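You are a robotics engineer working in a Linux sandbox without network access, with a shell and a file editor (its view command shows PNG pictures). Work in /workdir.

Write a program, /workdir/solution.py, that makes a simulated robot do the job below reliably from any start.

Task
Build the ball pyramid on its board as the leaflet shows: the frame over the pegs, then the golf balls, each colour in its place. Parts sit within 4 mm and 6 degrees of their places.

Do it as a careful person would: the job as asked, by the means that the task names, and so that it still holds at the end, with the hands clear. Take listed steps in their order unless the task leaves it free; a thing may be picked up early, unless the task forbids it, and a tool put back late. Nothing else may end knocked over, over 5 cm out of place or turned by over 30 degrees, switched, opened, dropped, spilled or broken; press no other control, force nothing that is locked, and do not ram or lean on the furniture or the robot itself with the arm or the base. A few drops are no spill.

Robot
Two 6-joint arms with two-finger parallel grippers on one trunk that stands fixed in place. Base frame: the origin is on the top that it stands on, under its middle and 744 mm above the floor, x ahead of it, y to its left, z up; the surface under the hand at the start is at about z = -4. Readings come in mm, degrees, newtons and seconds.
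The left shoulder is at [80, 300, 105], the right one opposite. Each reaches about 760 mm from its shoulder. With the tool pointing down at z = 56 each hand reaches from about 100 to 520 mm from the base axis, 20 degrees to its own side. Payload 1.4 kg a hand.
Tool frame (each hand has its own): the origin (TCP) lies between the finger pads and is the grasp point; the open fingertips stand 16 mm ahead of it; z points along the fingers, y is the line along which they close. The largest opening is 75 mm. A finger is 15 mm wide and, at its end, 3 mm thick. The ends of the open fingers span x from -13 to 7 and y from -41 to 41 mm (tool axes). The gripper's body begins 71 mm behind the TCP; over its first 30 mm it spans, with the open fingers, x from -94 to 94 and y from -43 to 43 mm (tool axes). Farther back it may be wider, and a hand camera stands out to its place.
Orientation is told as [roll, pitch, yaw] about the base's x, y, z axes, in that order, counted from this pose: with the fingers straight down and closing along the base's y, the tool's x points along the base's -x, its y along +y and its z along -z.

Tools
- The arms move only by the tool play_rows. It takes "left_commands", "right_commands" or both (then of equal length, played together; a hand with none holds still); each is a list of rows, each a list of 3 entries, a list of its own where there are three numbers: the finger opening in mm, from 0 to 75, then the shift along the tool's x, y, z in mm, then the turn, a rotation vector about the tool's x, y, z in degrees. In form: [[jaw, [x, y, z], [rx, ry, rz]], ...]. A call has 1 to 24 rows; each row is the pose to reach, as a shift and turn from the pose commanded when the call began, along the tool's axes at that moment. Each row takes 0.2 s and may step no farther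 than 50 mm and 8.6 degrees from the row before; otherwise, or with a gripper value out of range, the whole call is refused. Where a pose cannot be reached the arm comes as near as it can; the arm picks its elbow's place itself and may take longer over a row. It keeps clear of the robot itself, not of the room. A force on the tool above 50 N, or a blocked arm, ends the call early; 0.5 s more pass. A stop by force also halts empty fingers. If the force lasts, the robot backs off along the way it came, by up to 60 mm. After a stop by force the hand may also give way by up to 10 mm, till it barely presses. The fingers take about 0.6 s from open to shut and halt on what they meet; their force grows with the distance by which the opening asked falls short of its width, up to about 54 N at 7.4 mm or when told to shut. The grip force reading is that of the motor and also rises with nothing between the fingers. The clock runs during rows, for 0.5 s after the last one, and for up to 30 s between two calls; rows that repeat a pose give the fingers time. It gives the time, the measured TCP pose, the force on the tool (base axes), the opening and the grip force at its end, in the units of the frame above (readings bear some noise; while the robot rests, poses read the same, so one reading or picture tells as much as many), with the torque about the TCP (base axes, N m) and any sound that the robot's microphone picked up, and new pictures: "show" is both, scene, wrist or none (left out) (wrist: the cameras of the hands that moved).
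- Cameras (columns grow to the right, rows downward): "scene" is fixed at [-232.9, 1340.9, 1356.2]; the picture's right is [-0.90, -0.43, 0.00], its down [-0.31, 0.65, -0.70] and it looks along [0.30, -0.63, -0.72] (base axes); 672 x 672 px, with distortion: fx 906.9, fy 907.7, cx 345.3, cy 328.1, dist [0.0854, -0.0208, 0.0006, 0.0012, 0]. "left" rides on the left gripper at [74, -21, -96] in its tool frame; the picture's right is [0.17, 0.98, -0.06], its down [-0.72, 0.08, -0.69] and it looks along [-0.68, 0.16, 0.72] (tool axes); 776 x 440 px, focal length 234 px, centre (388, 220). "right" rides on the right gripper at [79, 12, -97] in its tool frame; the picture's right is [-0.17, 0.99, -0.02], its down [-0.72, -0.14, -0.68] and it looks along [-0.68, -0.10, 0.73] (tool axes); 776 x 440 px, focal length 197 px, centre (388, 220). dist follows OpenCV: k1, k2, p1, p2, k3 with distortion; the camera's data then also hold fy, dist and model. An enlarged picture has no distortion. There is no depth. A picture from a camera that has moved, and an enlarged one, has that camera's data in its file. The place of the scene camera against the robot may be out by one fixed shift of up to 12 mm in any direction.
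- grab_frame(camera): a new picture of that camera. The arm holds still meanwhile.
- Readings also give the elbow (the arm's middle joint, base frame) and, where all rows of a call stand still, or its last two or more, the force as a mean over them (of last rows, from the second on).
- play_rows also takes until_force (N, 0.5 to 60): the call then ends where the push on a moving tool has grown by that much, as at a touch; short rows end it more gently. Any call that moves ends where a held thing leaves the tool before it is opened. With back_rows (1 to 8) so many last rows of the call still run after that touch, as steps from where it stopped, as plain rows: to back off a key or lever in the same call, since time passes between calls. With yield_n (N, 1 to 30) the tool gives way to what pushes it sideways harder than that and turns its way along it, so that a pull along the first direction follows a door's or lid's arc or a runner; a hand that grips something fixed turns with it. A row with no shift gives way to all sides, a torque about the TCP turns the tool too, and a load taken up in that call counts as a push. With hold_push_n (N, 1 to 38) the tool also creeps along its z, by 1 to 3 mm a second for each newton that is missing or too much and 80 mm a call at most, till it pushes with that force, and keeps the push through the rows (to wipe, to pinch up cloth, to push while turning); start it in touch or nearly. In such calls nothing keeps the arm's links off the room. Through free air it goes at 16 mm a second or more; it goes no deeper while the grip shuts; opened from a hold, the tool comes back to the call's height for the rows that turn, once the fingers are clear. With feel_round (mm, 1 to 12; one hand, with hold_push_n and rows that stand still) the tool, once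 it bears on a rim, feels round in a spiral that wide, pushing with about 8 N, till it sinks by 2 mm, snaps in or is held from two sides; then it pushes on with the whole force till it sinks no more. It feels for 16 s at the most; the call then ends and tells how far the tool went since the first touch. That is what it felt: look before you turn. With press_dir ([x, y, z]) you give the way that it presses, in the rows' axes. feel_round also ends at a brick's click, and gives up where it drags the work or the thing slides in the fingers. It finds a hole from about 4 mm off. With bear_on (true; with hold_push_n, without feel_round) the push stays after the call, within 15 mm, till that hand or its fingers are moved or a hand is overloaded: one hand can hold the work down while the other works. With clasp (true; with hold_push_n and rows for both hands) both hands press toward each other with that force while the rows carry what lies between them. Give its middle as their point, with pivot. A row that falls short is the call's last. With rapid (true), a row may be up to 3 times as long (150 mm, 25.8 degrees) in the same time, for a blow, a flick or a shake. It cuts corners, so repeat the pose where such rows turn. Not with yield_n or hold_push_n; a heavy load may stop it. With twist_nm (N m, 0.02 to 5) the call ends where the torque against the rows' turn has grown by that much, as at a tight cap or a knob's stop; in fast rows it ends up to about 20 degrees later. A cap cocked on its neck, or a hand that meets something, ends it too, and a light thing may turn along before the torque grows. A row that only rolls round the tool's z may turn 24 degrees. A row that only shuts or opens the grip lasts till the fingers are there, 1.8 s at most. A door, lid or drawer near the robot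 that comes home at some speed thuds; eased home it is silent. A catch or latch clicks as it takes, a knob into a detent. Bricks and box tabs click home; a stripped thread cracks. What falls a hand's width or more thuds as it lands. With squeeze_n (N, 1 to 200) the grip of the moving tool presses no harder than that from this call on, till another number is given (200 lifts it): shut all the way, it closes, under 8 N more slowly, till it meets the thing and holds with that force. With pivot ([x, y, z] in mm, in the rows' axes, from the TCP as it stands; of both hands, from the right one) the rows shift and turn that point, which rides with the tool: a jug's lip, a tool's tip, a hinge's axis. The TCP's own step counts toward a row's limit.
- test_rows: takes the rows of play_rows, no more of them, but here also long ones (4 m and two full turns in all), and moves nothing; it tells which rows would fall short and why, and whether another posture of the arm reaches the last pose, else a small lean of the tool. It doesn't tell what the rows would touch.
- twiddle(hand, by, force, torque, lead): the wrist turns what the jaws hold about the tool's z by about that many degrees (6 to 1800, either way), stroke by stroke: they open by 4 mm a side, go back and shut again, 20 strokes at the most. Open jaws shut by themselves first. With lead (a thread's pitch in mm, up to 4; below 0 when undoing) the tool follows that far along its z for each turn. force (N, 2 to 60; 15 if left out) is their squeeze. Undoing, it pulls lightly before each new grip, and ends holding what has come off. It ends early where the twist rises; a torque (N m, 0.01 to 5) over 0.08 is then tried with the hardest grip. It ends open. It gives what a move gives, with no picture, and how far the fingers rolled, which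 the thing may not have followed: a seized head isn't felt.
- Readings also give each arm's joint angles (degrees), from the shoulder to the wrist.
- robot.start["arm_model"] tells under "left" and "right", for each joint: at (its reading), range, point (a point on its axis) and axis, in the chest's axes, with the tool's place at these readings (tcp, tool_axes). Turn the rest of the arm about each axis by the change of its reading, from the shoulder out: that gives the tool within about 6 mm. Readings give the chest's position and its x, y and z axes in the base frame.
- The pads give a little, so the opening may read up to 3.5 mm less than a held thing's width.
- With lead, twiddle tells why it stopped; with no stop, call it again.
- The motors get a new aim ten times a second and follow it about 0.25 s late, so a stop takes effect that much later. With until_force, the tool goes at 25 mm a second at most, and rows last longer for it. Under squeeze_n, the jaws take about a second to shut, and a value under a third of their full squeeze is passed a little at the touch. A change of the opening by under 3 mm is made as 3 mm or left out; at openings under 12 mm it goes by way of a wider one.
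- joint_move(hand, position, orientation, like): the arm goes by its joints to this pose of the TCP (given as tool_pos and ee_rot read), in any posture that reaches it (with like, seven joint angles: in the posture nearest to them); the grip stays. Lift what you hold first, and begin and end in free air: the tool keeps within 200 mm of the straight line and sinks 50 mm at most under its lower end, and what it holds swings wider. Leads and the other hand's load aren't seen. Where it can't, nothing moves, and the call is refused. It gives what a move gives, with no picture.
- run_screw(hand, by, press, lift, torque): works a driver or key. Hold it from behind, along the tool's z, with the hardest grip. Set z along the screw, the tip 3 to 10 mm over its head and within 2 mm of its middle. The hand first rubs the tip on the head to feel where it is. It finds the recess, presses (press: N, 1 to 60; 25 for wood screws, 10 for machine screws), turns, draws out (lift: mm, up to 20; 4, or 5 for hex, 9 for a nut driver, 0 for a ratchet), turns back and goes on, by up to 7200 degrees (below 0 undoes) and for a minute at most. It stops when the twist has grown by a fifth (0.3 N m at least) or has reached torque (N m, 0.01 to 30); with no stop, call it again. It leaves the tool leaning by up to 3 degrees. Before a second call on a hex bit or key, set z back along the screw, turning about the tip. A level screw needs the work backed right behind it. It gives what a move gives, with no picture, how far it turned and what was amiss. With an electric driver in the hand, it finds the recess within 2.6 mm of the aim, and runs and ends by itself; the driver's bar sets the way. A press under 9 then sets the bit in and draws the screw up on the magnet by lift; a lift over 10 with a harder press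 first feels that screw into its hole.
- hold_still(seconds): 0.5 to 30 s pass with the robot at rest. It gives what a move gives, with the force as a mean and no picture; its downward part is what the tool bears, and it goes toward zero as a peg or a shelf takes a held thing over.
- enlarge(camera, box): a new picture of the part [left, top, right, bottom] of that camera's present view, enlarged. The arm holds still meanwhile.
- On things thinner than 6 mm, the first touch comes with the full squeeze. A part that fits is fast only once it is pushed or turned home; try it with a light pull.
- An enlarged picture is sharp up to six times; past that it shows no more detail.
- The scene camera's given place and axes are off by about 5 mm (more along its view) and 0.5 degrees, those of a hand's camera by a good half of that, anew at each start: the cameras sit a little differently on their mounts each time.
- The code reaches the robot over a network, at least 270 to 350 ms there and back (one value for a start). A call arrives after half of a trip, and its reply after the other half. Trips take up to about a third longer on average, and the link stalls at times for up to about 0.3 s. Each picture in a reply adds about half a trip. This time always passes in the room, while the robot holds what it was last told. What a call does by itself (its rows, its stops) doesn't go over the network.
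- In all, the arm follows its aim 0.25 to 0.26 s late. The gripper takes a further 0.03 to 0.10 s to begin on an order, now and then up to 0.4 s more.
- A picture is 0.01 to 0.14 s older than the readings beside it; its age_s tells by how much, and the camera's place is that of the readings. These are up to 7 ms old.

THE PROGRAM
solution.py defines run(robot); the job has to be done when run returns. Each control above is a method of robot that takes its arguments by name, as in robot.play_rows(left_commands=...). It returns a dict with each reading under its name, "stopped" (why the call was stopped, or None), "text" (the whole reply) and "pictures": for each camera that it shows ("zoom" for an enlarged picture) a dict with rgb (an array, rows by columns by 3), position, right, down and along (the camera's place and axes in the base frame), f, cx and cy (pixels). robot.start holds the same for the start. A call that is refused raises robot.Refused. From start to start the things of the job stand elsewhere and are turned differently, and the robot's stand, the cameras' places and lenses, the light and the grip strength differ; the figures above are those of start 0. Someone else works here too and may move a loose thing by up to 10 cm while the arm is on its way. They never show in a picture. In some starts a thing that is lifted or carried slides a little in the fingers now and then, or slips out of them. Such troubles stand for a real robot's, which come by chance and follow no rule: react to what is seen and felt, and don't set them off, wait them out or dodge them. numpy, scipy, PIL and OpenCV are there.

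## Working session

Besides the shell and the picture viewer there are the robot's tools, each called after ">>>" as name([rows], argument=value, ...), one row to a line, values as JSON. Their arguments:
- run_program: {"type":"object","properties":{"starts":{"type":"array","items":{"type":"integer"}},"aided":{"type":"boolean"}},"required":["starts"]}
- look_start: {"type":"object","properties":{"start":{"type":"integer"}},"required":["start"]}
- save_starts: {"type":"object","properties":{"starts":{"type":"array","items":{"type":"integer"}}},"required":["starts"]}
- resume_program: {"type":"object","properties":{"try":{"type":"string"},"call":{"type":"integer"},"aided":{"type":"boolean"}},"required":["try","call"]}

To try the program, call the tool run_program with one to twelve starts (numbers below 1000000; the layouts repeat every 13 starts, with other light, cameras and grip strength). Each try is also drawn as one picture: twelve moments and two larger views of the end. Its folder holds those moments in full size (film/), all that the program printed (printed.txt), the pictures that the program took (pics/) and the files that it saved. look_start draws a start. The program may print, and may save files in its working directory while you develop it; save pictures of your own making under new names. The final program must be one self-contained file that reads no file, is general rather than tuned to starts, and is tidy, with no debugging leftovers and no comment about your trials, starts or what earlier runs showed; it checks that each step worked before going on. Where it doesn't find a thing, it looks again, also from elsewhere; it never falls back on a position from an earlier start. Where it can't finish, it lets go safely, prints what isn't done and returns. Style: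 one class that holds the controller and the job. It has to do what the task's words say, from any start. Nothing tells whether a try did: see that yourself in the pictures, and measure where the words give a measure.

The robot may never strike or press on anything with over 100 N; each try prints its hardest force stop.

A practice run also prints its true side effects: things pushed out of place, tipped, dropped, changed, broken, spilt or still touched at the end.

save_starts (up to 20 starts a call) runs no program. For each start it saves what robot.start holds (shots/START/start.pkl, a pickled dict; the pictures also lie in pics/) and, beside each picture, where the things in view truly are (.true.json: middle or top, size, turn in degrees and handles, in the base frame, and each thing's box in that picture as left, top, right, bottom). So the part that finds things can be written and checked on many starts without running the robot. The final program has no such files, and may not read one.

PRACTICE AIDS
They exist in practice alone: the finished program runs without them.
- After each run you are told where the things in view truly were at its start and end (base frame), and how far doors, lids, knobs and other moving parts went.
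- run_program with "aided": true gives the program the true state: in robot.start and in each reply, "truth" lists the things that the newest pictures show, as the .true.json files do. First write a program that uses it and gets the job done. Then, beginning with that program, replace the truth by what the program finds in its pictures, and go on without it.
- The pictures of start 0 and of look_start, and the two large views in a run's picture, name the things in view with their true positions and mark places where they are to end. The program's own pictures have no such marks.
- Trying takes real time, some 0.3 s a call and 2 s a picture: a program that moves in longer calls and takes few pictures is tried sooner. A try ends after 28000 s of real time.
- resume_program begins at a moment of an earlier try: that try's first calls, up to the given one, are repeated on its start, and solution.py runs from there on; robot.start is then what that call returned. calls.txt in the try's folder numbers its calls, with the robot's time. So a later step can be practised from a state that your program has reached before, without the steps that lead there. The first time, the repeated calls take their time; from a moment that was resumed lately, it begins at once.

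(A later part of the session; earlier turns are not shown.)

```bash
cd /workdir && cat src/10_head.py src/20_pictures.py
```

```text
"""Build the ball pyramid: two dark rails, two light rails, then fourteen golf balls.

The hand cameras survey the table from above and each arm calibrates itself on the board.
Every part is then picked and placed under the eye of the hand's camera; what only the far
arm can reach is first set down between the arms.

Lengths are in mm and angles in degrees.  A pose is a 4 x 4 matrix, in the base frame unless
its name says otherwise.  Sizes of things are nominal: the true scale is measured.
"""
import functools
import itertools
from types import SimpleNamespace as Record

import cv2
import numpy as np
from numpy.linalg import inv, norm
from scipy.optimize import least_squares
from scipy.spatial.transform import Rotation

# The robot.  Joint angles are counted so that both arms share one model.
SIDE = {"left": 1, "right": -1}
SHOULDER = np.array([60.0, 300.0, 105.0])
SHOULDER_OUT, UPPER_ARM, FOREARM, ELBOW_BEND = 20.0, 264.0, 252.25, 13.76
WRIST, HAND = 74.0, np.array([44.0, 0.0, 166.3])
JOINT_LOW = np.array([-146, -86, 38, -87, -86, -117.0])
JOINT_HIGH = np.array([146, 116, 173, 87, 86, 117.0])
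FULL_STRETCH = 502.0
FINGERTIP, NARROW = 16.0, 14.0
TOOL_DOWN = np.diag([-1.0, 1.0, -1.0, 1.0])
TABLE_GUESS = -4.0
RISE, ROOM = 27.0, 6.0
EASY, PATIENCE, HANDOVER = 12.0, 12, (330, 0)

# Postures of the left arm; MIRROR turns them into those of the right one.
MIRROR = {"left": np.ones(6), "right": np.array([-1, 1, 1, 1, -1, -1])}
PARKED = np.array([60, -20, 95, 85, 0, 0])
SURVEY = np.array([0, -12, 90, 85, 25, -112])
SURVEY_SWINGS, SURVEY_OFFSETS = (-88, -50, -12, 26, 64), (0, 19, -19, 10)
SWING = np.eye(6)[0]

# An arm's faults: six joint offsets, the sag of three joints, the turn and shift of its camera,
# and the turn and shift of its foot.  Together they leave the TCP about true in mid reach.
FAULT_MEAN = np.r_[np.zeros(6), 0.3, 0.1, 0.3, np.zeros(6), 0, -0.6, 0, np.zeros(3)]
FAULT_SPREAD = np.repeat([0.5, 2.5, 0.2, 0.3, 3.0, 0.4, 15.0], 3)
MID_REACH = np.array([0, 25, 75, 80, 0, 0])
BACKLASH, FRICTION = np.array([0.15, 0, 0, 0, 0.08, 0]), 0.22

# The things.  The board's origin is the top of its middle hole; its name plate lies towards -y.
BALL, PITCH, BOARD_THICK, BOARD_HIGH = 21.3, 45.9, 20.0, 21.5
PEG_X, PEG_Y, PEG_HIGH = 89.7, 82.7, 21.0
RAIL_HOLE = {"dark": PEG_Y, "light": PEG_X}
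RAIL_WIDE, RAIL_HIGH, TRAY_HIGH = 20.0, 16.0, 10.0
SHEET_WIDE, SHEET_LONG, SHEET_SLOPE = 420.0, 297.0, 59.0
BALL_COLOURS = ("white", "orange", "yellow", "pink")

# For a rail on its side or its back, the roll from which it tips onto the next face.
TIPPING = {90: 33, -90: -33, 180: 117}

# Least and greatest hue, saturation and brightness (that of the table is 1).
COLOURS = {"table": ((85, 0.11, 0.2), (180, 0.6, 1.9)),
           "white": ((-60, 0.0, 0.85), (300, 0.34, 9)),
           "orange": ((7, 0.48, 0.7), (43, 1, 9)),
           "yellow": ((43, 0.38, 0.7), (85, 1, 9)),
           "pink": ((-45, 0.28, 0.7), (7, 1, 9)),
           "dark": ((-15, 0.12, 0.3), (50, 0.7, 1.5)),
           "light": ((26, 0.0, 1.1), (300, 0.48, 9))}
TABLE_TINT = np.array([0.77, 1.0, 0.81])

# The grid on which the table is mapped: rows run along y, columns along x.
CELL = 2.5
GRID = np.stack(np.meshgrid(np.arange(-150, 850, CELL), np.arange(-1000, 1000, CELL)), -1)


# ---------------------------------------------------------------- geometry

def shift(x, y, z):
    pose = np.eye(4)
    pose[:3, 3] = x, y, z
    return pose


def turn(x, y, z):
    """The pose that turns by this rotation vector."""
    pose = np.eye(4)
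    pose[:3, :3] = cv2.Rodrigues(np.radians([x, y, z]))[0]
    return pose


def twist(pose):
    """A pose as its rotation vector and its shift."""
    return np.r_[Rotation.from_matrix(pose[:3, :3]).as_rotvec(degrees=True), pose[:3, 3]]


def untwist(six):
    return shift(*six[3:]) @ turn(*six[:3])


def apart(first, second):
    """The angle and the distance between two poses."""
    return norm(twist(inv(first) @ second).reshape(2, 3), axis=1)


def between(first, second, part):
    return first @ untwist(part * twist(inv(first) @ second))


def apply(pose, points):
    return np.asarray(points, float) @ pose[:3, :3].T + pose[:3, 3]


def unit(vectors):
    return vectors / (norm(vectors, axis=-1, keepdims=True) + 1e-12)


def circle(count):
    angles = np.arange(count) * 2 * np.pi / count
    return np.c_[np.cos(angles), np.sin(angles), np.zeros(count)]


def spokes(axes, count):
    """Unit vectors all round each axis, at right angles to it."""
    first = unit(np.cross(axes, [1, 0, 0.01]))
    return circle(count)[:, :2] @ np.stack([first, np.cross(unit(axes), first)], axis=-2)


def corners(*spans):
    return np.array(list(itertools.product(*spans)), float)


def solid(pose, half=(0, 0, 0), radius=0.0):
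    """A box of these half sizes, grown by a radius."""
    return inv(pose), np.array(half, float), radius


def rod(start, end, radius):
    along = np.subtract(end, start)
    pose = shift(*(start + along / 2))
    pose[:3, :3] = np.linalg.svd(along[None])[2].T
    return solid(pose, (norm(along) / 2, 0, 0), radius)


def distance(points, solids):
    """Signed distance from each point to the nearest solid."""
    flat = np.asarray(points, np.float32).reshape(-1, 3).T
    nearest = np.full(flat.shape[1], 1e3, np.float32)
    for to_local, half, radius in solids:
        to_local = to_local.astype(np.float32)
        out = abs(to_local[:3, :3] @ flat + to_local[:3, 3:]) - np.float32(half)[:, None]
        gap = np.sqrt((np.maximum(out, 0) ** 2).sum(0)) + np.minimum(out.max(0), 0) - radius
        nearest = np.minimum(nearest, gap)
    return nearest.reshape(np.shape(points)[:-1])


def hidden(eye, points, solids):
    """Which points have one of the solids between them and the eye."""
    blocked = np.zeros(len(points), bool)
    way, length = unit(eye - points), norm(eye - points, axis=1)
    for to_local, half, radius in solids:
        start, along = apply(to_local, points), way @ to_local[:3, :3].T + 1e-9
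        if half.any():
            walls = (np.array([[[-1]], [[1]]]) * (half + radius - 0.3) - start) / along
            enters, leaves = np.maximum(walls.min(0).max(1), 0), walls.max(0).min(1)
            blocked |= (enters < leaves) & (leaves < length)
        else:
            closest = np.clip(-(start * along).sum(1), 0, length)[:, None]
            blocked |= norm(start + closest * along, axis=1) < radius - 0.3
    return blocked


# ---------------------------------------------------------------- the arms

def arm_frames(hand, q):
    """Poses of the shoulder, the elbow, the two wrist joints and the tool."""
    shoulder = shift(*SHOULDER * [1, SIDE[hand], 1]) @ turn(0, 0, q[0]) @ shift(SHOULDER_OUT, 0, 0)
    elbow = shoulder @ turn(0, q[1], 0) @ shift(0, 0, UPPER_ARM)
    wrist = elbow @ turn(0, q[2] - ELBOW_BEND, 0) @ shift(0, 0, FOREARM)
    palm = wrist @ turn(0, q[3] + ELBOW_BEND, 0) @ shift(0, 0, WRIST)
    tool = palm @ turn(-q[4], 0, 0) @ turn(0, 0, -q[5]) @ shift(*HAND)
    return shoulder, elbow, wrist, palm, tool


def forward(hand, q):
    return arm_frames(hand, q)[-1]


def inverse(hand, tool):
    """Joint angles for a tool pose; beyond the reach the elbow comes out straight."""
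    palm = apply(tool, -HAND) - SHOULDER * [1, SIDE[hand], 1]
    swing = np.arctan2(palm[1], palm[0])
    axes = turn(0, 0, -np.degrees(swing)) @ tool
    pitch = np.arctan2(axes[0, 2], axes[2, 2]) % (2 * np.pi)
    yaw = np.arcsin(np.clip(axes[1, 2], -1, 1))
    rest = turn(np.degrees(yaw), 0, 0) @ turn(0, -np.degrees(pitch), 0) @ axes
    out = np.hypot(*palm[:2]) - SHOULDER_OUT - WRIST * np.sin(pitch)
    up = palm[2] - WRIST * np.cos(pitch)
    cosine = (out ** 2 + up ** 2 - UPPER_ARM ** 2 - FOREARM ** 2) / (2 * UPPER_ARM * FOREARM)
    bend = np.arccos(np.clip(cosine, -1, 1))
    lift = np.arctan2(out, up) - np.arctan2(FOREARM * np.sin(bend),
                                            UPPER_ARM + FOREARM * np.cos(bend))
    elbow = bend + np.radians(ELBOW_BEND)
    roll = -np.arctan2(rest[1, 0], rest[0, 0])
    return np.degrees([swing, lift, elbow, pitch - lift - elbow, yaw, roll])


def joint_room(q):
    return min((q - JOINT_LOW).min(), (JOINT_HIGH - q).min())


def joint_error(faults, q):
    """True minus read joint angles: fixed offsets, and sag under the arm's weight."""
    upper, fore, hand = np.sin(np.radians(np.cumsum(q[1:4]) - [0, ELBOW_BEND, 0]))
    loads = np.array([upper + 0.55 * fore + 0.14 * hand, fore + 0.25 * hand, hand])
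    return faults[:6] + np.r_[0, faults[6:9] * loads, 0, 0]


def foot_error(hand, faults):
    shoulder = SHOULDER * [1, SIDE[hand], 1]
    return shift(*shoulder) @ untwist(faults[15:]) @ shift(*-shoulder)


def true_tool(hand, faults, q):
    return foot_error(hand, faults) @ forward(hand, q + joint_error(faults, q))


def true_camera(shot, faults):
    return true_tool(shot.hand, faults, shot.q) @ shot.mount @ untwist(faults[9:15])


def gripper_hulls(jaw):
    """Corners of the convex pieces of the gripper, in the tool frame."""
    sections = ((FINGERTIP, -5, 3), (-7, -25, 6.5), (-35, -50, 18), (-56, -97, 26), (-72, -97, 26))
    hulls = [corners((-97, 9), (-44, 44), (-66, -92)), corners((-97, -14), (-30, 30), (-92, -150))]
    for side, pair in itertools.product((-1, 1), zip(sections, sections[1:])):
        hulls.append(np.array([[(back, 7)[i], side * (jaw / 2 + j * thick), z]
                               for i in (0, 1) for j in (0, 1) for z, back, thick in pair]))
    return hulls


@functools.lru_cache(maxsize=None)
def gripper_points(jaw):
    """Points over the gripper, closest together at the fingertips."""
    points = []
    for hull in gripper_hulls(jaw):
        counts = (5, 2, 7) if hull[:, 2].max() > 0 else (5, 2 if hull[0, 2] > -60 else 4, 3)
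        blend = [np.linspace([1, 0], [0, 1], count) for count in counts]
        points.append(np.einsum("ai,bj,ck,ijkx->abcx", *blend, hull.reshape(2, 2, 2, 3)))
    return np.unique(np.vstack([part.reshape(-1, 3) for part in points]).round(2), axis=0)


def arm_solids(hand, q):
    """An arm's foot plate, column, upper arm, forearm, wrist and hand."""
    shoulder, elbow, wrist, palm, tool = (frame[:3, 3] for frame in arm_frames(hand, q))
    foot = SHOULDER * [1, SIDE[hand], 0]
    return [solid(shift(*foot), (38, 102, 14)), rod(foot, shoulder, 51), rod(shoulder, elbow, 44),
            rod(elbow, wrist, 55), rod(wrist, palm, 60), rod(palm, (palm + 2 * tool) / 3, 80)]


def mast_solids():
    return [rod(np.zeros(3), (0, 0, 45), 52), rod(np.array([8, 0, 0]), (-153, 0, 541), 37),
            solid(shift(-100, 0, 640), radius=90)]


def guard_solids():
    """The room round its feet into which the robot won't take a hand."""
    return [solid(shift(*SHOULDER * [1, side, 0]), (29, 100, 39), 15) for side in SIDE.values()]


# ---------------------------------------------------------------- the things

def leaflet_steps():
    """The places on the board in the leaflet's order, as (kind, nominal pose)."""
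    low, rise = 15.1, 27.6
    steps = [("dark", shift(s * PEG_X, 0, RAIL_HIGH / 2) @ turn(0, 0, 90)) for s in (1, -1)]
    steps += [("light", shift(0, s * PEG_Y, RAIL_HIGH / 2)) for s in (1, -1)]
    square = corners((1, -1), (1, -1))
    layers = (("white", [(0, 0), (0, 1), (1, 0), (-1, 0), (0, -1)], 0), ("orange", square, 0),
              ("yellow", square / 2, 1), ("pink", [(0, 0)], 2))
    return steps + [(kind, shift(x * PITCH, y * PITCH, low + layer * rise))
                    for kind, cells, layer in layers for x, y in cells]


def shape(kind):
    """A thing's solids as (middle, half sizes, radius)."""
    if kind in BALL_COLOURS:
        return [((0, 0, 0), (0, 0, 0), BALL)]
    if kind in RAIL_HOLE:
        tab = 4 if kind == "light" else -4
        return [((0, 0, 0), (RAIL_HOLE[kind] - 10.4, 10, 8), 0),
                ((0, 0, tab), (RAIL_HOLE[kind] + 10, 10, 4), 0)]
    if kind == "leaflet":
        return [((SHEET_LONG / 2, 0, -20), (SHEET_LONG / 2, SHEET_WIDE / 2, 20), 0)]
    pegs = corners((-PEG_X, PEG_X), (-PEG_Y, PEG_Y), (PEG_HIGH / 2,))
    return [((0, -11, -10), (104.7, 107.7, 10), 0)] + [(peg, (2, 2, 8.5), 2) for peg in pegs]


def moved(thing, pose):
    return Record(kind=thing.kind, scale=thing.scale, pose=pose)


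def slid(pose, eye, height):
    """A pose moved along the line of sight to this height."""
    sight = pose[:3, 3] - eye
    return shift(*sight * (height - pose[2, 3]) / sight[2]) @ pose


def without(things, thing):
    return [other for other in things if other is not thing]


def solids_of(things):
    return [solid(thing.pose @ shift(*np.multiply(middle, thing.scale)),
                  np.multiply(half, thing.scale), radius * thing.scale)
            for thing in things for middle, half, radius in shape(thing.kind)]


def core(thing):
    """Points down the middle of a ball or a rail, and how far the thing reaches round them."""
    half, radius = (RAIL_HOLE[thing.kind], RAIL_WIDE / 2) if thing.kind in RAIL_HOLE else (0, BALL)
    line = np.linspace([-half, 0, 0], [half, 0, 0], 17)
    return apply(thing.pose, thing.scale * line), thing.scale * radius


def extent(thing, axis):
    """The size of a ball, or of a rail's cross-section, along an axis of its pose's frame."""
    if thing.kind in BALL_COLOURS:
        return thing.scale * 2 * BALL
    return thing.scale * abs(thing.pose[axis, 1:3]) @ (RAIL_WIDE, RAIL_HIGH)


def rolled(thing):
    """How far a rail is rolled from upright, to the nearest face; 0 for a ball."""
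    quarters = round(np.arctan2(*thing.pose[2, 1:3]) * 2 / np.pi)
    return (0, 90, 180, -90)[quarters] if thing.kind in RAIL_HOLE else 0


def overlap(first, second):
    """How deep one ball or rail lies in another, as a share of its thickness."""
    points, radius = core(first)
    return np.median(radius - distance(points, solids_of([second]))) / (2 * radius)


def misplacement(thing, pose):
    """How far each end of a rail, or a ball's middle, lies from where it would in this pose."""
    return (core(thing)[0] - core(moved(thing, pose))[0])[[0, -1]]


def line_edge(start, end, step=4.0):
    along = np.subtract(end, start)
    count = max(2, int(norm(along) / step))
    parts = (np.arange(count)[:, None] + 0.5) / count
    return np.hstack([start + parts * along, np.tile(unit(along), (count, 1))])


def round_edge(middle, radius, count):
    return np.hstack([middle + radius * circle(count), np.cross([0, 0, 1], circle(count))])


@functools.lru_cache(maxsize=None)
def sharp_edges(kind):
    """Points on the edges of an angular thing, each followed by the edge's direction."""
    if kind == "board":
        holes = corners((-PITCH, 0, PITCH), (-PITCH, 0, PITCH), (0,))
        edges = [round_edge(hole, 14.8, 20) for hole in holes]
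        for z in (0, -BOARD_THICK):
            edges += [line_edge((-96, y, z), (96, y, z), 5) for y in (-118.7, 96.7)]
            edges += [line_edge((x, -110, z), (x, 88, z), 5) for x in (-104.7, 104.7)]
        return np.vstack(edges)
    if kind == "leaflet":
        sheet = corners((0, SHEET_LONG), (-SHEET_WIDE / 2, SHEET_WIDE / 2), (0,))[[0, 1, 3, 2, 0]]
        return np.vstack([line_edge(start, end, 10) for start, end in zip(sheet, sheet[1:])])
    hole, up = RAIL_HOLE[kind], -1 if kind == "light" else 1
    half = [(hole + 10, -8 * up), (hole + 10, 0), (hole - 10.4, 0), (hole - 10.4, 8 * up)]
    profile = half + [(-x, z) for x, z in reversed(half)]
    edges = [round_edge(middle, 4.6, 16) for middle in corners((-hole, hole), (0,), (0, -8 * up))]
    for (x0, z0), (x1, z1) in zip(profile, profile[1:] + profile[:1]):
        edges += [line_edge((x0, y, z0), (x1, y, z1)) for y in (-10, 10)]
        edges.append(line_edge((x0, -9, z0), (x0, 9, z0), 2.5))
    return np.vstack(edges)


def outline(thing, eye):
    """The edges that a thing may show to the eye, with their directions."""
    if thing.kind not in BALL_COLOURS:
        edges = sharp_edges(thing.kind)
        return np.hstack([apply(thing.pose, thing.scale * edges[:, :3]),
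                          edges[:, 3:] @ thing.pose[:3, :3].T])
    sight, radius = thing.pose[:3, 3] - eye, thing.scale * BALL
    shrink = max(0.1, 1 - (radius / norm(sight)) ** 2)
    rim = eye + shrink * sight + radius * np.sqrt(shrink) * spokes(sight, 48)
    return np.hstack([rim, np.cross(unit(sight), spokes(sight, 48))])


def face(thing, eye):
    """Points on the side that a ball or a rail turns to the eye, well inside its outline."""
    if thing.kind in BALL_COLOURS:
        toward = unit(eye - thing.pose[:3, 3])
        rings = [unit(toward + slope * spokes(toward, 16)) for slope in (0.3, 0.7, 1.2)]
        return thing.pose[:3, 3] + thing.scale * BALL * np.vstack(rings)
    top = (RAIL_WIDE if rolled(thing) % 180 else RAIL_HIGH) / 2
    points = thing.scale * corners(range(-65, 66, 5), (-5, 0, 5), (top,))
    return apply(thing.pose @ turn(-rolled(thing), 0, 0), points)


# ---------------------------------------------------------------- pictures

def pixels(view, local):
    """Where points given in the camera's frame lie in the picture."""
    return np.clip(view.middle + view.f * local[..., :2] / np.maximum(local[..., 2:], 5), -9e3, 9e3)


def project(view, points):
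    return pixels(view, apply(inv(view.pose), points))


def sample(image, at):
    flat = np.float32(at).reshape(-1, 2)
    rows = np.pad(flat, ((0, 64 - len(flat) % 64), (0, 0))).reshape(-1, 64, 2)
    values = cv2.remap(image, rows, None, cv2.INTER_LINEAR).reshape(-1, *image.shape[2:])
    return values[:len(flat)].reshape(np.shape(at)[:-1] + image.shape[2:])


def parallax(rail, view):
    """The least angle by which a rail moves in a view as it rises by half its height.

    It counts for less where a part of the rail is out of the picture.
    """
    points = core(rail)[0]
    sights = points[[0, -1]] - view.pose[:3, 3]
    upright = abs(unit(np.cross(*sights))[2])
    shown = sample(view.open, project(view, points)).mean()
    return shown * np.degrees(RAIL_HIGH / 2 * upright / norm(sights, axis=1).max())


def make_shot(picture, arm):
    """A hand camera's picture, with the state of the arm that took it."""
    camera = shift(*picture["position"])
    left, _, right = np.linalg.svd(np.c_[picture["right"], picture["down"], picture["along"]])
    camera[:3, :3] = left @ right
    return Record(rgb=picture["rgb"], f=picture["f"], hand=arm.hand, q=arm.q, width=arm.width,
                  middle=np.array([picture["cx"], picture["cy"]]) - 0.5,
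                  mount=inv(forward(arm.hand, arm.q)) @ camera)


def make_view(shot, faults):
    """A shot ready for use: its colours balanced on the table's and the gripper masked."""
    view = Record(**vars(shot), shot=shot, pose=true_camera(shot, faults))
    rgb = cv2.GaussianBlur(np.float32(shot.rgb), (0, 0), 0.7)
    view.lab = cv2.cvtColor(rgb / 255, cv2.COLOR_RGB2Lab)
    gripper = np.zeros(rgb.shape[:2], np.uint8)
    for hull in gripper_hulls(shot.width):
        seen = np.int32(pixels(view, apply(inv(shot.mount @ untwist(faults[9:15])), hull)))
        cv2.fillConvexPoly(gripper, cv2.convexHull(seen), 1)
    view.open = np.pad(1 - np.float32(cv2.dilate(gripper, np.ones((7, 7))))[2:-2, 2:-2], 2)

    ground = corners(range(50, 600, 10), range(-600, 600, 10), (TABLE_GUESS,))
    shades = sample(rgb * view.open[..., None], project(view, ground))
    greens = shades[shades[:, 1] > np.maximum(shades[:, 0], 1.08 * shades[:, ::2].mean(1))]
    green = np.median(np.vstack([greens, 110 * TABLE_TINT]), axis=0)
    gain = (TABLE_TINT * green[1] / green) ** 0.6 / green[1]
    view.hsv = cv2.cvtColor(rgb * np.float32(gain), cv2.COLOR_RGB2HSV)
    view.hsv[..., 0] = (view.hsv[..., 0] + 60) % 360 - 60
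    return view


def coloured(view, colour):
    """1 where the picture has this colour, else 0."""
    mask = view.open * (cv2.inRange(view.hsv, *np.float64(COLOURS[colour])) > 0)
    return mask if colour == "table" else mask * (1 - coloured(view, "table"))


def edge_offsets(view, at, normals, reach):
    """Offset of the likeliest edge along each normal in pixels, and how distinct it is (0 to 1)."""
    steps = np.arange(-reach - 1.5, reach + 1.6, 0.5)
    lines = at[:, None] + steps[:, None] * normals[:, None]
    aside = (normals @ [[0, 1], [-1, 0]])[:, None]
    left, mid, right = (sample(view.lab, lines + side * aside) for side in (-1, 0, 1))
    profile = (left + mid + right) / 3
    across = norm(profile[:, 4:] - profile[:, :-4], axis=2)
    before, here, after = across[:, :-2], across[:, 1:-1], across[:, 2:]
    peak = (here >= before) & (here > after) & (here > 1.5 * norm(right - left, axis=2)[:, 3:-3])
    peak &= sample(view.open, lines[:, 3:-3]) > 0.99
    distinct = peak * here ** 2 / (here ** 2 + 16)
    steps = steps[3:-3]
    best = np.arange(len(at)), (distinct * np.exp(-(steps / reach) ** 2)).argmax(1)
    fine = 0.25 * (after - before)[best] / np.maximum((2 * here - before - after)[best], 1e-3)
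    return steps[best[1]] + np.clip(fine, -0.25, 0.25), distinct[best]


def fit_edges(view, edges, pose, spread, reach):
    """Move a pose until its edges (in its own frame) lie on those of the picture.

    spread is how far each part of the pose may be off, reach the search width in pixels.
    Returns the pose, its covariance, its support (the share of the edges that the picture bears
    out, in the direction where that is least) and that share over all directions.
    """
    points, directions = edges[:, :3], edges[:, 3:]
    prior = np.diag(np.asarray(spread, float) ** -2)
    change = np.eye(4)
    for width in np.r_[np.geomspace(reach, 2.5, 9), 2.5, 2]:
        seen = inv(view.pose) @ pose @ change
        local = apply(seen, points)
        at = pixels(view, local)
        normals = unit(pixels(view, apply(seen, points + directions)) - at) @ [[0, 1], [-1, 0]]
        offsets, distinct = edge_offsets(view, at, normals, width)
        depth = np.maximum(local[:, 2:], 5)
        pull = np.c_[normals, -(normals * local[:, :2] / depth).sum(1)] * view.f / depth
        pull = pull @ seen[:3, :3]
        jacobian = np.c_[np.radians(np.cross(points, pull)), pull]
        step, drift = np.zeros(6), prior @ twist(change)
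        for slack in (width, width / 2, width / 4):
            weights = distinct / (1 + ((offsets - jacobian @ step) / slack) ** 2) * 2 / width
            information = jacobian.T @ (weights[:, None] * jacobian) + prior
            step = np.linalg.solve(information, jacobian.T @ (weights * offsets) - drift)
        change = change @ untwist(step)
    borne = (abs(offsets - jacobian @ step) < 1.2) & (distinct > 0.25)
    shares = (normals @ circle(24)[:12, :2].T) ** 2 + 0.02
    return pose @ change, inv(information), (borne @ shares / shares.sum(0)).min(), borne.mean()


def grid_at(z):
    return np.dstack([GRID, np.broadcast_to(z, GRID.shape[:2])])


def on_grid(chart, points):
    """What a chart over the grid holds under these points."""
    cells = np.int32(np.rint((points[..., :2] - GRID[0, 0]) / CELL))
    return chart[tuple(np.clip(cells[..., ::-1], 0, np.subtract(chart.shape, 1)).T)]


def from_above(view, z, *images):
    """The part of the grid that a view covers at this height, and images laid onto it."""
    at = project(view, grid_at(z))
    near = norm(GRID - view.pose[:2, 3], axis=2) < min(480, 2 * view.pose[2, 3])
    covered = near & (sample(view.open, at) > 0.99)
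    return [np.float32(covered)] + [(sample(image, at).T * covered.T).T for image in images]


def ball_seeds(view, colour, heights, radius):
    """Places on the grid where a ball of this colour would explain a spot in the picture."""
    mask = cv2.morphologyEx(coloured(view, colour), cv2.MORPH_CLOSE, np.ones((3, 3)))
    cells = np.nonzero(from_above(view, heights, cv2.blur(mask, (9, 9)))[1] > 0.5)
    middles = grid_at(heights)[cells]
    rim = radius * spokes(middles - view.pose[:3, 3], 16)
    inner, outer = (project(view, middles[:, None] + part * rim) for part in (0.8, 1.2))
    contrast = ((sample(view.lab, inner) - sample(view.lab, outer)) ** 2).sum(2)
    core = sample(mask, project(view, middles[:, None] + 0.6 * rim)).mean(1)
    score = core * (contrast / (contrast + 100)).mean(1)
    seeds = []
    while len(seeds) < 12 and score.max(initial=0) > 0.35:
        seeds.append(middles[score.argmax()])
        score[norm(middles - seeds[-1], axis=1) < 1.2 * radius] = 0
    return seeds


def edge_field(covered, lab):
    """Edge strength and doubled edge angle as a vector, so that light or dark doesn't matter."""
    gx, gy = (cv2.Sobel(lab, cv2.CV_32F, *axis) / 4 for axis in ((1, 0), (0, 1)))
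    xx, yy, xy = (gx * gx).sum(2), (gy * gy).sum(2), (gx * gy).sum(2)
    weight = cv2.erode(covered, np.ones((3, 3))) / (xx + yy + 40)
    return cv2.GaussianBlur(np.dstack([(yy - xx) * weight, -2 * xy * weight]), (0, 0), 0.7)


def edge_pattern(pose, edges):
    x, y = edges[:, 3], edges[:, 4]
    return pose, edges[:, :2], np.c_[x * x - y * y, 2 * x * y] / len(edges)


def patch_pattern(pose, inside, outside):
    """A pattern that wants a mask set at the points inside and clear at those outside."""
    values = np.repeat([1 / len(inside), -1 / len(outside)], [len(inside), len(outside)])
    return pose, apply(pose, np.vstack([inside, outside]))[:, :2], values[:, None]


def best_matches(field, patterns, count):
    """The best places of patterns on a field over the grid, as (score, pose).

    A pattern is a pose, points round it in the plane, and the field's values wanted there.
    """
    left, top, wide, high = cv2.boundingRect(np.uint8(field.any(axis=2)))
    if not wide:
        return []
    margin = 8 + int(max(abs(points).max() for _, points, _ in patterns) / CELL)
    field = np.pad(field[top:top + high, left:left + wide], ((margin,) * 2, (margin,) * 2, (0, 0)))
    planes = cv2.split(np.float32(field))
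    found = []
    for pose, points, values in patterns:
        score = np.zeros((high, wide), np.float32)
        for (x, y), wanted in zip(np.int32(np.rint(points / CELL)) + margin, values):
            for plane, weight in zip(planes, wanted):
                if weight:
                    cv2.scaleAdd(plane[y:y + high, x:x + wide], weight, score, score)
        for _ in range(3):
            _, best, _, (x, y) = cv2.minMaxLoc(score)
            found.append((best, shift(*GRID[top + y, left + x], 0) @ pose))
            cv2.circle(score, (x, y), 8, -1.0, -1)
    kept = []
    for score, pose in sorted(found, key=lambda match: -match[0]):
        if len(kept) < count and all(norm(twist(inv(other) @ pose)) > 15 for _, other in kept):
            kept.append((score, pose))
    return kept
```

```bash
cd /workdir && cat src/30_moving.py src/40_seeing.py
```

```text
class PyramidBuilder:
    """Controls both arms and builds the pyramid."""

    def __init__(self, robot):
        self.robot = robot
        self.arms = {hand: Record(hand=hand, q=MID_REACH, faults=FAULT_MEAN, held=None)
                     for hand in SIDE}
        self.take_readings(robot.start)
        for hand, arm in self.arms.items():
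            arm.aim, arm.jaw = arm.q, arm.width
            arm.lens = make_view(make_shot(robot.start["pictures"][hand], arm), arm.faults)
        self.scale, self.table = 1.0, TABLE_GUESS
        self.board = self.leaflet = None
        self.loose, self.sightings, self.mishaps = [], [], []
        self.random, self.offsets = np.random.default_rng(0), itertools.cycle(SURVEY_OFFSETS)
        self.bare, self.top = np.zeros((2, *GRID.shape[:2]), bool)
        self.steps = [Record(kind=kind, seat=seat, done=False) for kind, seat in leaflet_steps()]

    # ------------------------------------------------------------ moving

    def take_readings(self, reply):
        for hand, arm in self.arms.items():
            tool = shift(*reply[f"{hand}_tool_pos"])
            tool[:3, :3] = Rotation.from_euler("xyz", reply[f"{hand}_ee_rot"], True).as_matrix()
            motors = inverse(hand, tool @ TOOL_DOWN)
            arm.q = np.clip(arm.q, motors - BACKLASH, motors + BACKLASH)
            arm.width = reply[f"{hand}_width"]

    def tool(self, arm, q=None):
        """Where the tool truly is, now or at these joint readings."""
        return true_tool(arm.hand, arm.faults, arm.q if q is None else q)

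    def posture(self, arm, tool):
        """The joint readings at which the tool truly has this pose."""
        q = inverse(arm.hand, inv(foot_error(arm.hand, arm.faults)) @ tool)
        return q - joint_error(arm.faults, q - joint_error(arm.faults, q))

    def send(self, arm, postures, **options):
        """Play these postures as the rows of one call."""
        origin = inv(forward(arm.hand, arm.aim))
        steps = [twist(origin @ forward(arm.hand, q)).tolist() for q in postures]
        rows = [[float(np.clip(arm.jaw, 0, 75)), step[3:], step[:3]] for step in steps]
        reply = self.robot.play_rows(**{f"{arm.hand}_commands": rows}, **options)
        self.take_readings(reply)
        arrived = not reply["stopped"] and "out of reach" not in reply["text"]
        arm.aim = postures[-1] if arrived else arm.q
        note('  STOPPED', reply["stopped"], reply["text"][:300]) if not arrived else None  #DEV
        return Record(arrived=arrived, pictures=reply["pictures"])

    def move(self, arm, postures, pace=1.0):
        """Go through these postures, easing in and out.  False if the arm fell short."""
        knots = np.vstack([arm.aim, np.clip(postures, JOINT_LOW - 1, JOINT_HIGH + 1)])
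        fine = np.vstack([np.linspace(a, b, 2 + int(abs(b - a).max()))
                          for a, b in zip(knots, knots[1:])])
        poses = [forward(arm.hand, q) for q in fine]
        steps = np.array([twist(inv(a) @ b) for a, b in zip(poses, poses[1:])]).reshape(-1, 2, 3)
        rows = np.r_[0, np.cumsum((norm(steps, axis=2) / [7.5, 42]).max(1) / pace + 1e-6)]
        calls = int(np.ceil(rows[-1] / 22))
        count = int(np.ceil(rows[-1] / calls)) + 2
        speeds = np.minimum(3, np.minimum(1 + np.arange(count), count - np.arange(count)))
        for call in range(calls):
            at = (call + np.cumsum(speeds) / speeds.sum()) * rows[-1] / calls
            stretch = np.transpose([np.interp(at, rows, joint) for joint in fine.T])
            if not self.send(arm, stretch).arrived:
                return False
        return True

    def glide(self, arm, tool, within):
        """Go slowly and straight to a tool pose, making up for the lag that friction leaves.

        Returns how far from it the TCP ends.  It doesn't press on where it is held up.
        """
        for kept in (0.3, 0.3, 0.8):
            line = [self.posture(arm, between(self.tool(arm), tool, n / 4)) for n in (1, 2, 3, 4)]
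            lag = kept * np.clip(arm.aim - arm.q, -1.5, 1.5)
            lag += FRICTION * np.tanh((line[-1] - arm.q) / 0.3)
            if not self.move(arm, line + lag, pace=0.3):
                return np.inf
            off, askew = (self.tool(arm) - tool)[:3, 3], twist(self.tool(arm) @ inv(tool))[2]
            note('   glide', off, round(askew, 2), 'F', LOG.last[arm.hand + '_force'])  #DEV
            if norm([*off[:2], off[2] / 2, 2 * askew]) < within or off[2] > 6:
                break
        return norm(off)

    def set_jaw(self, arm, jaw):
        arm.jaw = jaw
        self.send(arm, [arm.aim] * 3)

    # ------------------------------------------------------------ what is where

    def thing(self, kind, pose):
        return Record(kind=kind, scale=self.scale, pose=pose)

    def seated(self, step):
        """The part of a step as it lies in its place."""
        seat = shift(*(self.scale - 1) * step.seat[:3, 3]) @ step.seat
        return Record(kind=step.kind, scale=self.scale, pose=self.board.pose @ seat, step=step)

    def pyramid(self, but=None):
        return [self.board] + [self.seated(step) for step in without(self.steps, but) if step.done]

    def scene(self):
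        return [thing for thing in self.pyramid() + [self.leaflet] + self.loose if thing]

    def carried(self, arm, q=None):
        return [moved(arm.held, self.tool(arm, q) @ arm.held.pose)] if arm.held else []

    def partner(self, arm):
        return without(self.arms.values(), arm)[0]

    def robot_solids(self, arm):
        other = self.partner(arm)
        return mast_solids() + arm_solids(other.hand, other.q)

    # ------------------------------------------------------------ seeing

    def shoot(self, arm):
        shot = make_shot(self.send(arm, [arm.aim], show="wrist").pictures[arm.hand], arm)
        shot.robot = self.robot_solids(arm) + arm_solids(arm.hand, arm.q)[:3]
        shot.load = self.carried(arm)
        return shot

    def look(self, arm):
        return make_view(self.shoot(arm), arm.faults)

    def views(self, shots):
        return (make_view(shot, self.arms[shot.hand].faults) for shot in shots)

    def in_sight(self, view, points, things):
        """Which points the view shows, past the robot, its load and these things."""
        shown = sample(view.open, project(view, points)) > 0.99
        if shown.any():
            screens = view.robot + solids_of(things + view.load)
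            shown[shown] = ~hidden(view.pose[:3, 3], points[shown], screens)
        return shown

    def shades(self, view, thing, colour, others):
        """For each point of a thing's face that the view shows, whether it has this colour."""
        points = face(thing, view.pose[:3, 3])
        points = points[self.in_sight(view, points, others)]
        return sample(coloured(view, colour), project(view, points))

    def fit(self, view, group, others, spread, *reaches):
        """Fit a rigid group of things to a view.  The result stands for the first of them."""
        fit = moved(group[0], group[0].pose)
        fit.shot, fit.range = view.shot, apart(view.pose, fit.pose)[1]
        for reach in reaches:
            pose = fit.pose
            parts = [moved(thing, pose @ inv(group[0].pose) @ thing.pose) for thing in group]
            edges = np.vstack([outline(part, view.pose[:3, 3]) for part in parts])
            edges = edges[self.in_sight(view, edges[:, :3], parts + others)]
            fit.shown, fit.support, fit.overall = len(edges), 0.0, 0.0
            if fit.shown < 12:
                break
            edges = np.c_[apply(inv(pose), edges[:, :3]), edges[:, 3:] @ pose[:3, :3]]
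            fit.pose, fit.doubt, fit.support, fit.overall = fit_edges(
                view, edges, pose, spread, reach)
        return fit

    def fit_board(self, view, pose):
        """The board, with what is on it, fitted from a rough pose; None if it isn't there."""
        group = [moved(thing, pose @ inv(self.board.pose) @ thing.pose) for thing in self.pyramid()]
        fit = self.fit(view, group, [], (5, 5, 5, 30, 30, 30), 8, 4)
        return fit if fit.support > 0.8 and fit.shown > 200 else None

    def search_board(self, view):
        """The best fit of the board anywhere in a view, or None."""
        eye, top = view.pose[:3, 3], self.table + self.scale * BOARD_HIGH
        patterns = []
        for size, yaw in itertools.product((0.94, 1, 1.06), range(0, 360, 5)):
            pose = shift(0, 0, top) @ turn(0, 0, yaw)
            edges = outline(Record(kind="board", scale=size * self.scale, pose=pose), eye)
            patterns.append(edge_pattern(pose, edges[edges[:, 2] > top - 1][::3]))
        matches = best_matches(edge_field(*from_above(view, top, view.lab)), patterns, 5)
        fits = filter(None, (self.fit_board(view, pose) for _, pose in matches))
        return max(fits, key=lambda fit: fit.support, default=None)

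    def search_leaflet(self, view):
        """Fits of the leaning leaflet, which is found by its lower edge on the table."""
        inside = corners((10, 30), range(-180, 181, 20), (0,))
        outside = np.vstack([inside[:19] * -1, corners((3, 8), (-245, -230, 230, 245), (0,))])
        patterns = [patch_pattern(shift(0, 0, self.table) @ turn(0, 0, yaw), inside, outside)
                    for yaw in range(-60, 61, 3)]
        bright = np.maximum(coloured(view, "white"), coloured(view, "light"))
        paper = from_above(view, self.table, bright - coloured(view, "table"))[1]
        eye, fits = view.pose[:3, 3], []
        for (_, pose), scale, aside in itertools.product(
                best_matches(paper[..., None], patterns, 3), (0.94, 1, 1.06), (-15, 15)):
            pose = pose @ shift(0, aside, 0) @ turn(0, -SHEET_SLOPE, 0)
            fit = self.fit(view, [Record(kind="leaflet", scale=scale, pose=pose)], [],
                           (2, 2, 2, 25, 25, 25), 16, 5)
            if fit.support > 0.85:
                stretch = (self.table - eye[2]) / (fit.pose[2, 3] - eye[2])
                fit.pose[:3, 3] = eye + stretch * (fit.pose[:3, 3] - eye)
                fit.scale *= stretch
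                fits.append(fit)
        return fits

    def ball_heights(self):
        """The height of a ball's middle where it rests on each cell of the grid."""
        radius, top = self.scale * BALL, self.board.pose[2, 3]
        on_board = distance(grid_at(top - 5), solids_of([self.board])[:1]) < 0
        heights = radius + np.where(on_board, top - 3, self.table + 2)
        for ball in self.pyramid():
            if ball.kind in BALL_COLOURS:
                rise = 4 * radius ** 2 - ((GRID - ball.pose[:2, 3]) ** 2).sum(2)
                heights = np.maximum(heights, (rise > 0) * (ball.pose[2, 3] + np.sqrt(abs(rise))))
        return heights

    def rail_seeds(self, view, kind):
        """Rough poses at which a view may show a rail."""
        half, top = RAIL_HOLE[kind] + 10, self.table + self.scale * RAIL_HIGH
        inside = corners(np.linspace(3 - half, half - 3, 13), (-6, 6), (0,))
        outside = np.vstack([inside * [1, 3, 1], corners((-half - 5, half + 5), (-5, 0, 5), (0,))])
        level = shift(0, 0, (self.table + top) / 2)
        patterns = [patch_pattern(level @ turn(0, 0, yaw), self.scale * inside,
                                  self.scale * outside) for yaw in range(0, 180, 3)]
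        mask = cv2.blur(from_above(view, top, coloured(view, kind))[1], (3, 3))
        return [pose for score, pose in best_matches(mask[..., None], patterns, 5) if score > 0.4]

    def confirm(self, view, guess):
        """A ball or a rail fitted from a rough pose; None if the view doesn't bear it out."""
        others = [thing for thing in self.scene()
                  if thing.kind in ("board", "leaflet") or overlap(guess, thing) < 0.4]
        ball = guess.kind in BALL_COLOURS
        fit = self.fit(view, [guess], others, (0.05, 0.05, 3, 8, 8, 3 if ball else 0.5), 6, 3)
        least = (20, 0.7, 0.82) if ball else (60, 0.5, 0.74)
        if np.less((fit.shown, fit.support, fit.overall), least).any():
            return None
        shades = self.shades(view, fit, fit.kind, others)
        lowest = self.table + self.scale * (BALL if ball else RAIL_HIGH / 2) - 1
        fit.pose = slid(fit.pose, view.pose[:3, 3], max(fit.pose[2, 3], lowest))
        return fit if shades.sum() > 0.5 * max(len(shades), 15) and fit.doubt[3, 3] < 16 else None

    def map_table(self, view):
        """Note where the bare table shows, and where its top ends."""
        self.bare |= from_above(view, self.table, coloured(view, "table"))[1] > 0.5
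        patches = cv2.morphologyEx(np.uint8(self.bare), cv2.MORPH_OPEN, np.ones((7, 7)))
        borders = cv2.findContours(patches, cv2.RETR_EXTERNAL, cv2.CHAIN_APPROX_SIMPLE)[0]
        if borders:
            least = max(map(cv2.contourArea, borders)) / 10
            cells = np.vstack([border for border in borders if cv2.contourArea(border) > least])
            self.top = cv2.fillConvexPoly(0 * patches, cv2.convexHull(cells), 1)

    def observe(self, view):
        """Bring the table's map and the loose things up to date with a view."""
        self.map_table(view)
        self.loose = [thing for thing in self.loose if self.shades(
            view, thing, "table", without(self.scene(), thing)).sum() < 25]
        guesses, heights = list(self.loose), self.ball_heights()
        for kind in BALL_COLOURS:
            guesses += [self.thing(kind, shift(*seed))
                        for seed in ball_seeds(view, kind, heights, self.scale * BALL)]
        for kind in sorted({step.kind for step in self.steps if not step.done} & set(RAIL_HOLE)):
            guesses += [self.thing(kind, pose) for pose in self.rail_seeds(view, kind)]
        for guess in guesses:
            if not on_grid(self.top, guess.pose[:3, 3]):
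                continue
            if any(overlap(guess, thing) > 0.4 and getattr(thing, "shot", view.shot) is view.shot
                   for thing in self.scene()):
                continue
            seen = self.confirm(view, guess)
            if seen and not any(overlap(seen, part) > 0.4 for part in self.pyramid()):
                self.enter(seen)

    def enter(self, seen):
        """List a thing as loose, or renew its entry unless that was made from much nearer."""
        same = [thing for thing in self.loose if overlap(seen, thing) > 0.4]
        if not same:
            self.loose.append(seen)
        elif seen.range < max(same[0].range, 300):
            vars(same[0]).update(vars(seen))

    # ------------------------------------------------------------ learning the scene

    def note_board(self, fit):
        """Keep a sighting of the board, free of scale, for the calibration."""
        seen = inv(true_camera(fit.shot, self.arms[fit.shot.hand].faults)) @ fit.pose
        seen[:3, 3] /= fit.scale
        doubt = fit.doubt + np.diag([0.13, 0.13, 0.1, 0.45, 0.45, 0.55]) ** 2
        self.sightings.append((fit.shot, seen, inv(np.linalg.cholesky(doubt))))

    def calibrate(self):
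        """Solve for the arms' faults, the scale, the table's height and the board's place.

        Returns how badly each sighting fits, in standard deviations.
        """
        def adopt(x):
            for arm, part in zip(self.arms.values(), x[5:].reshape(2, -1)):
                arm.faults = FAULT_MEAN + FAULT_SPREAD * part
            self.scale, self.table = 1 + 0.05 * x[3], TABLE_GUESS + 5 * x[4]
            top = self.table + self.scale * BOARD_HIGH
            pose = shift(*place[3:5] + 5 * x[:2], top) @ turn(0, 0, place[2] + x[2])
            self.board = self.thing("board", pose)
            errors = []
            for shot, seen, weigh in self.sightings:
                camera = true_camera(shot, self.arms[shot.hand].faults)
                board = camera @ shift(*(self.scale - 1) * seen[:3, 3]) @ seen
                errors.append(weigh @ twist(inv(pose) @ board))
            return np.array(errors)

        def misfit(x):
            errors = adopt(x)
            size = (errors ** 2).sum(1, keepdims=True) / 30 + 1e-9
            astray = [(self.tool(arm, MID_REACH) - forward(hand, MID_REACH))[:3, 3] / 3
                      for hand, arm in self.arms.items()]
            return np.r_[np.ravel(errors * np.sqrt(np.log1p(size) / size)), np.ravel(astray), x[3:]]

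        place = twist(self.board.pose)
        best = least_squares(misfit, np.zeros(5 + 2 * len(FAULT_MEAN)), ftol=1e-4, max_nfev=40).x
        return np.sqrt((adopt(best) ** 2).mean(1))

    def lookouts(self, arm, pose):
        """Some clear postures from which a hand's camera sees a place as large as the board."""
        marks = apply(pose, corners((-100, 0, 100), (-110, 0, 95), (0,)))
        middle, solids = pose[:3, 3], self.obstacles(arm)
        lens, options = arm.lens, []
        for _ in range(20000):
            q = self.random.uniform([-120, -35, 45, -10, -40, -110], [120, 55, 150, 85, 40, 110])
            q[0] = self.bearing(arm, middle) + q[0] / 3
            lens.q = q
            lens.pose = true_camera(lens, arm.faults)
            sight = lens.pose[:3, 3] - middle
            if (norm(sight) < 380 and sight[2] > max(0.7 * norm(sight), 200)
                    and sample(lens.open, project(lens, marks)).mean() > 0.85
                    and self.clearance(arm, q, arm.jaw, solids) > 55):
                options.append(Record(**vars(lens)))
            if len(options) > 100:
                break
        return options

    def viewpoints(self, arm, pose, count):
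        """Lookouts that are as unlike as can be."""
        options, chosen = [lookout.q for lookout in self.lookouts(arm, pose)], [arm.q]
        while options and len(chosen) <= count:
            gaps = norm((np.array(options)[:, None] - chosen) / [1, 1, 1, 1, 1, 2], axis=2)
            chosen.append(options[gaps.min(1).argmax()])
        return sorted(chosen[1:], key=lambda q: abs(q[5] - arm.q[5]))

    def tour(self, arm, postures):
        """The views from those of these postures that the arm gets to."""
        return (self.look(arm) for q in postures if self.travel(arm, q, NARROW))

    def survey(self):
        """Shots of the table from above, all round both arms; from other places each time."""
        offset = next(self.offsets)
        return [self.shoot(arm) for arm in self.arms.values() for swing in SURVEY_SWINGS
                if self.travel(arm, MIRROR[arm.hand] * (SURVEY + (swing + offset) * SWING), NARROW)]

    def learn_scene(self):
        """Find the board, calibrate both arms on it and list the things on the table."""
        self.board, self.leaflet, self.sightings = None, None, []
        shots = self.survey()
        self.board = self.thing("board", np.eye(4))
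        fits = list(filter(None, map(self.search_board, self.views(shots))))
        self.board = max(fits, key=lambda fit: (fit.support - 0.8) * fit.shown, default=None)
        if not fits:
            return False
        for fit in fits:
            if norm(apart(self.board.pose, fit.pose) * [5, 1]) < 90:
                self.note_board(fit)
        self.calibrate()
        if not self.find_leaflet(shots):
            return False
        for arm in reversed(self.arms.values()):
            for view in self.tour(arm, self.viewpoints(arm, self.board.pose, 6)):
                shots.append(view.shot)
                fit = self.fit_board(view, self.board.pose) or self.search_board(view)
                if fit:
                    self.note_board(fit)
                    self.calibrate()
        misfits = self.calibrate()
        sound = [shot.hand for (shot, _, _), misfit in zip(self.sightings, misfits) if misfit < 3]
        if min(map(sound.count, SIDE)) < 5 or not self.find_leaflet(shots):
            return False
        for view in self.views(shots):
            self.map_table(view)
        for view in self.views(shots):
            self.observe(view)
        note('scene', ''.join(sorted(t.kind[0] for t in self.loose)), [rolled(t) for t in self.loose if t.kind in RAIL_HOLE], 'scale %.3f table %.1f' % (self.scale, self.table), misfits.max().round(1))  #DEV
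        return True

    def find_leaflet(self, shots):
        fits = [fit for view in self.views(shots) for fit in self.search_leaflet(view)]
        self.leaflet = max(fits, key=lambda fit: fit.support * fit.shown, default=None)
        return self.leaflet is not None
```

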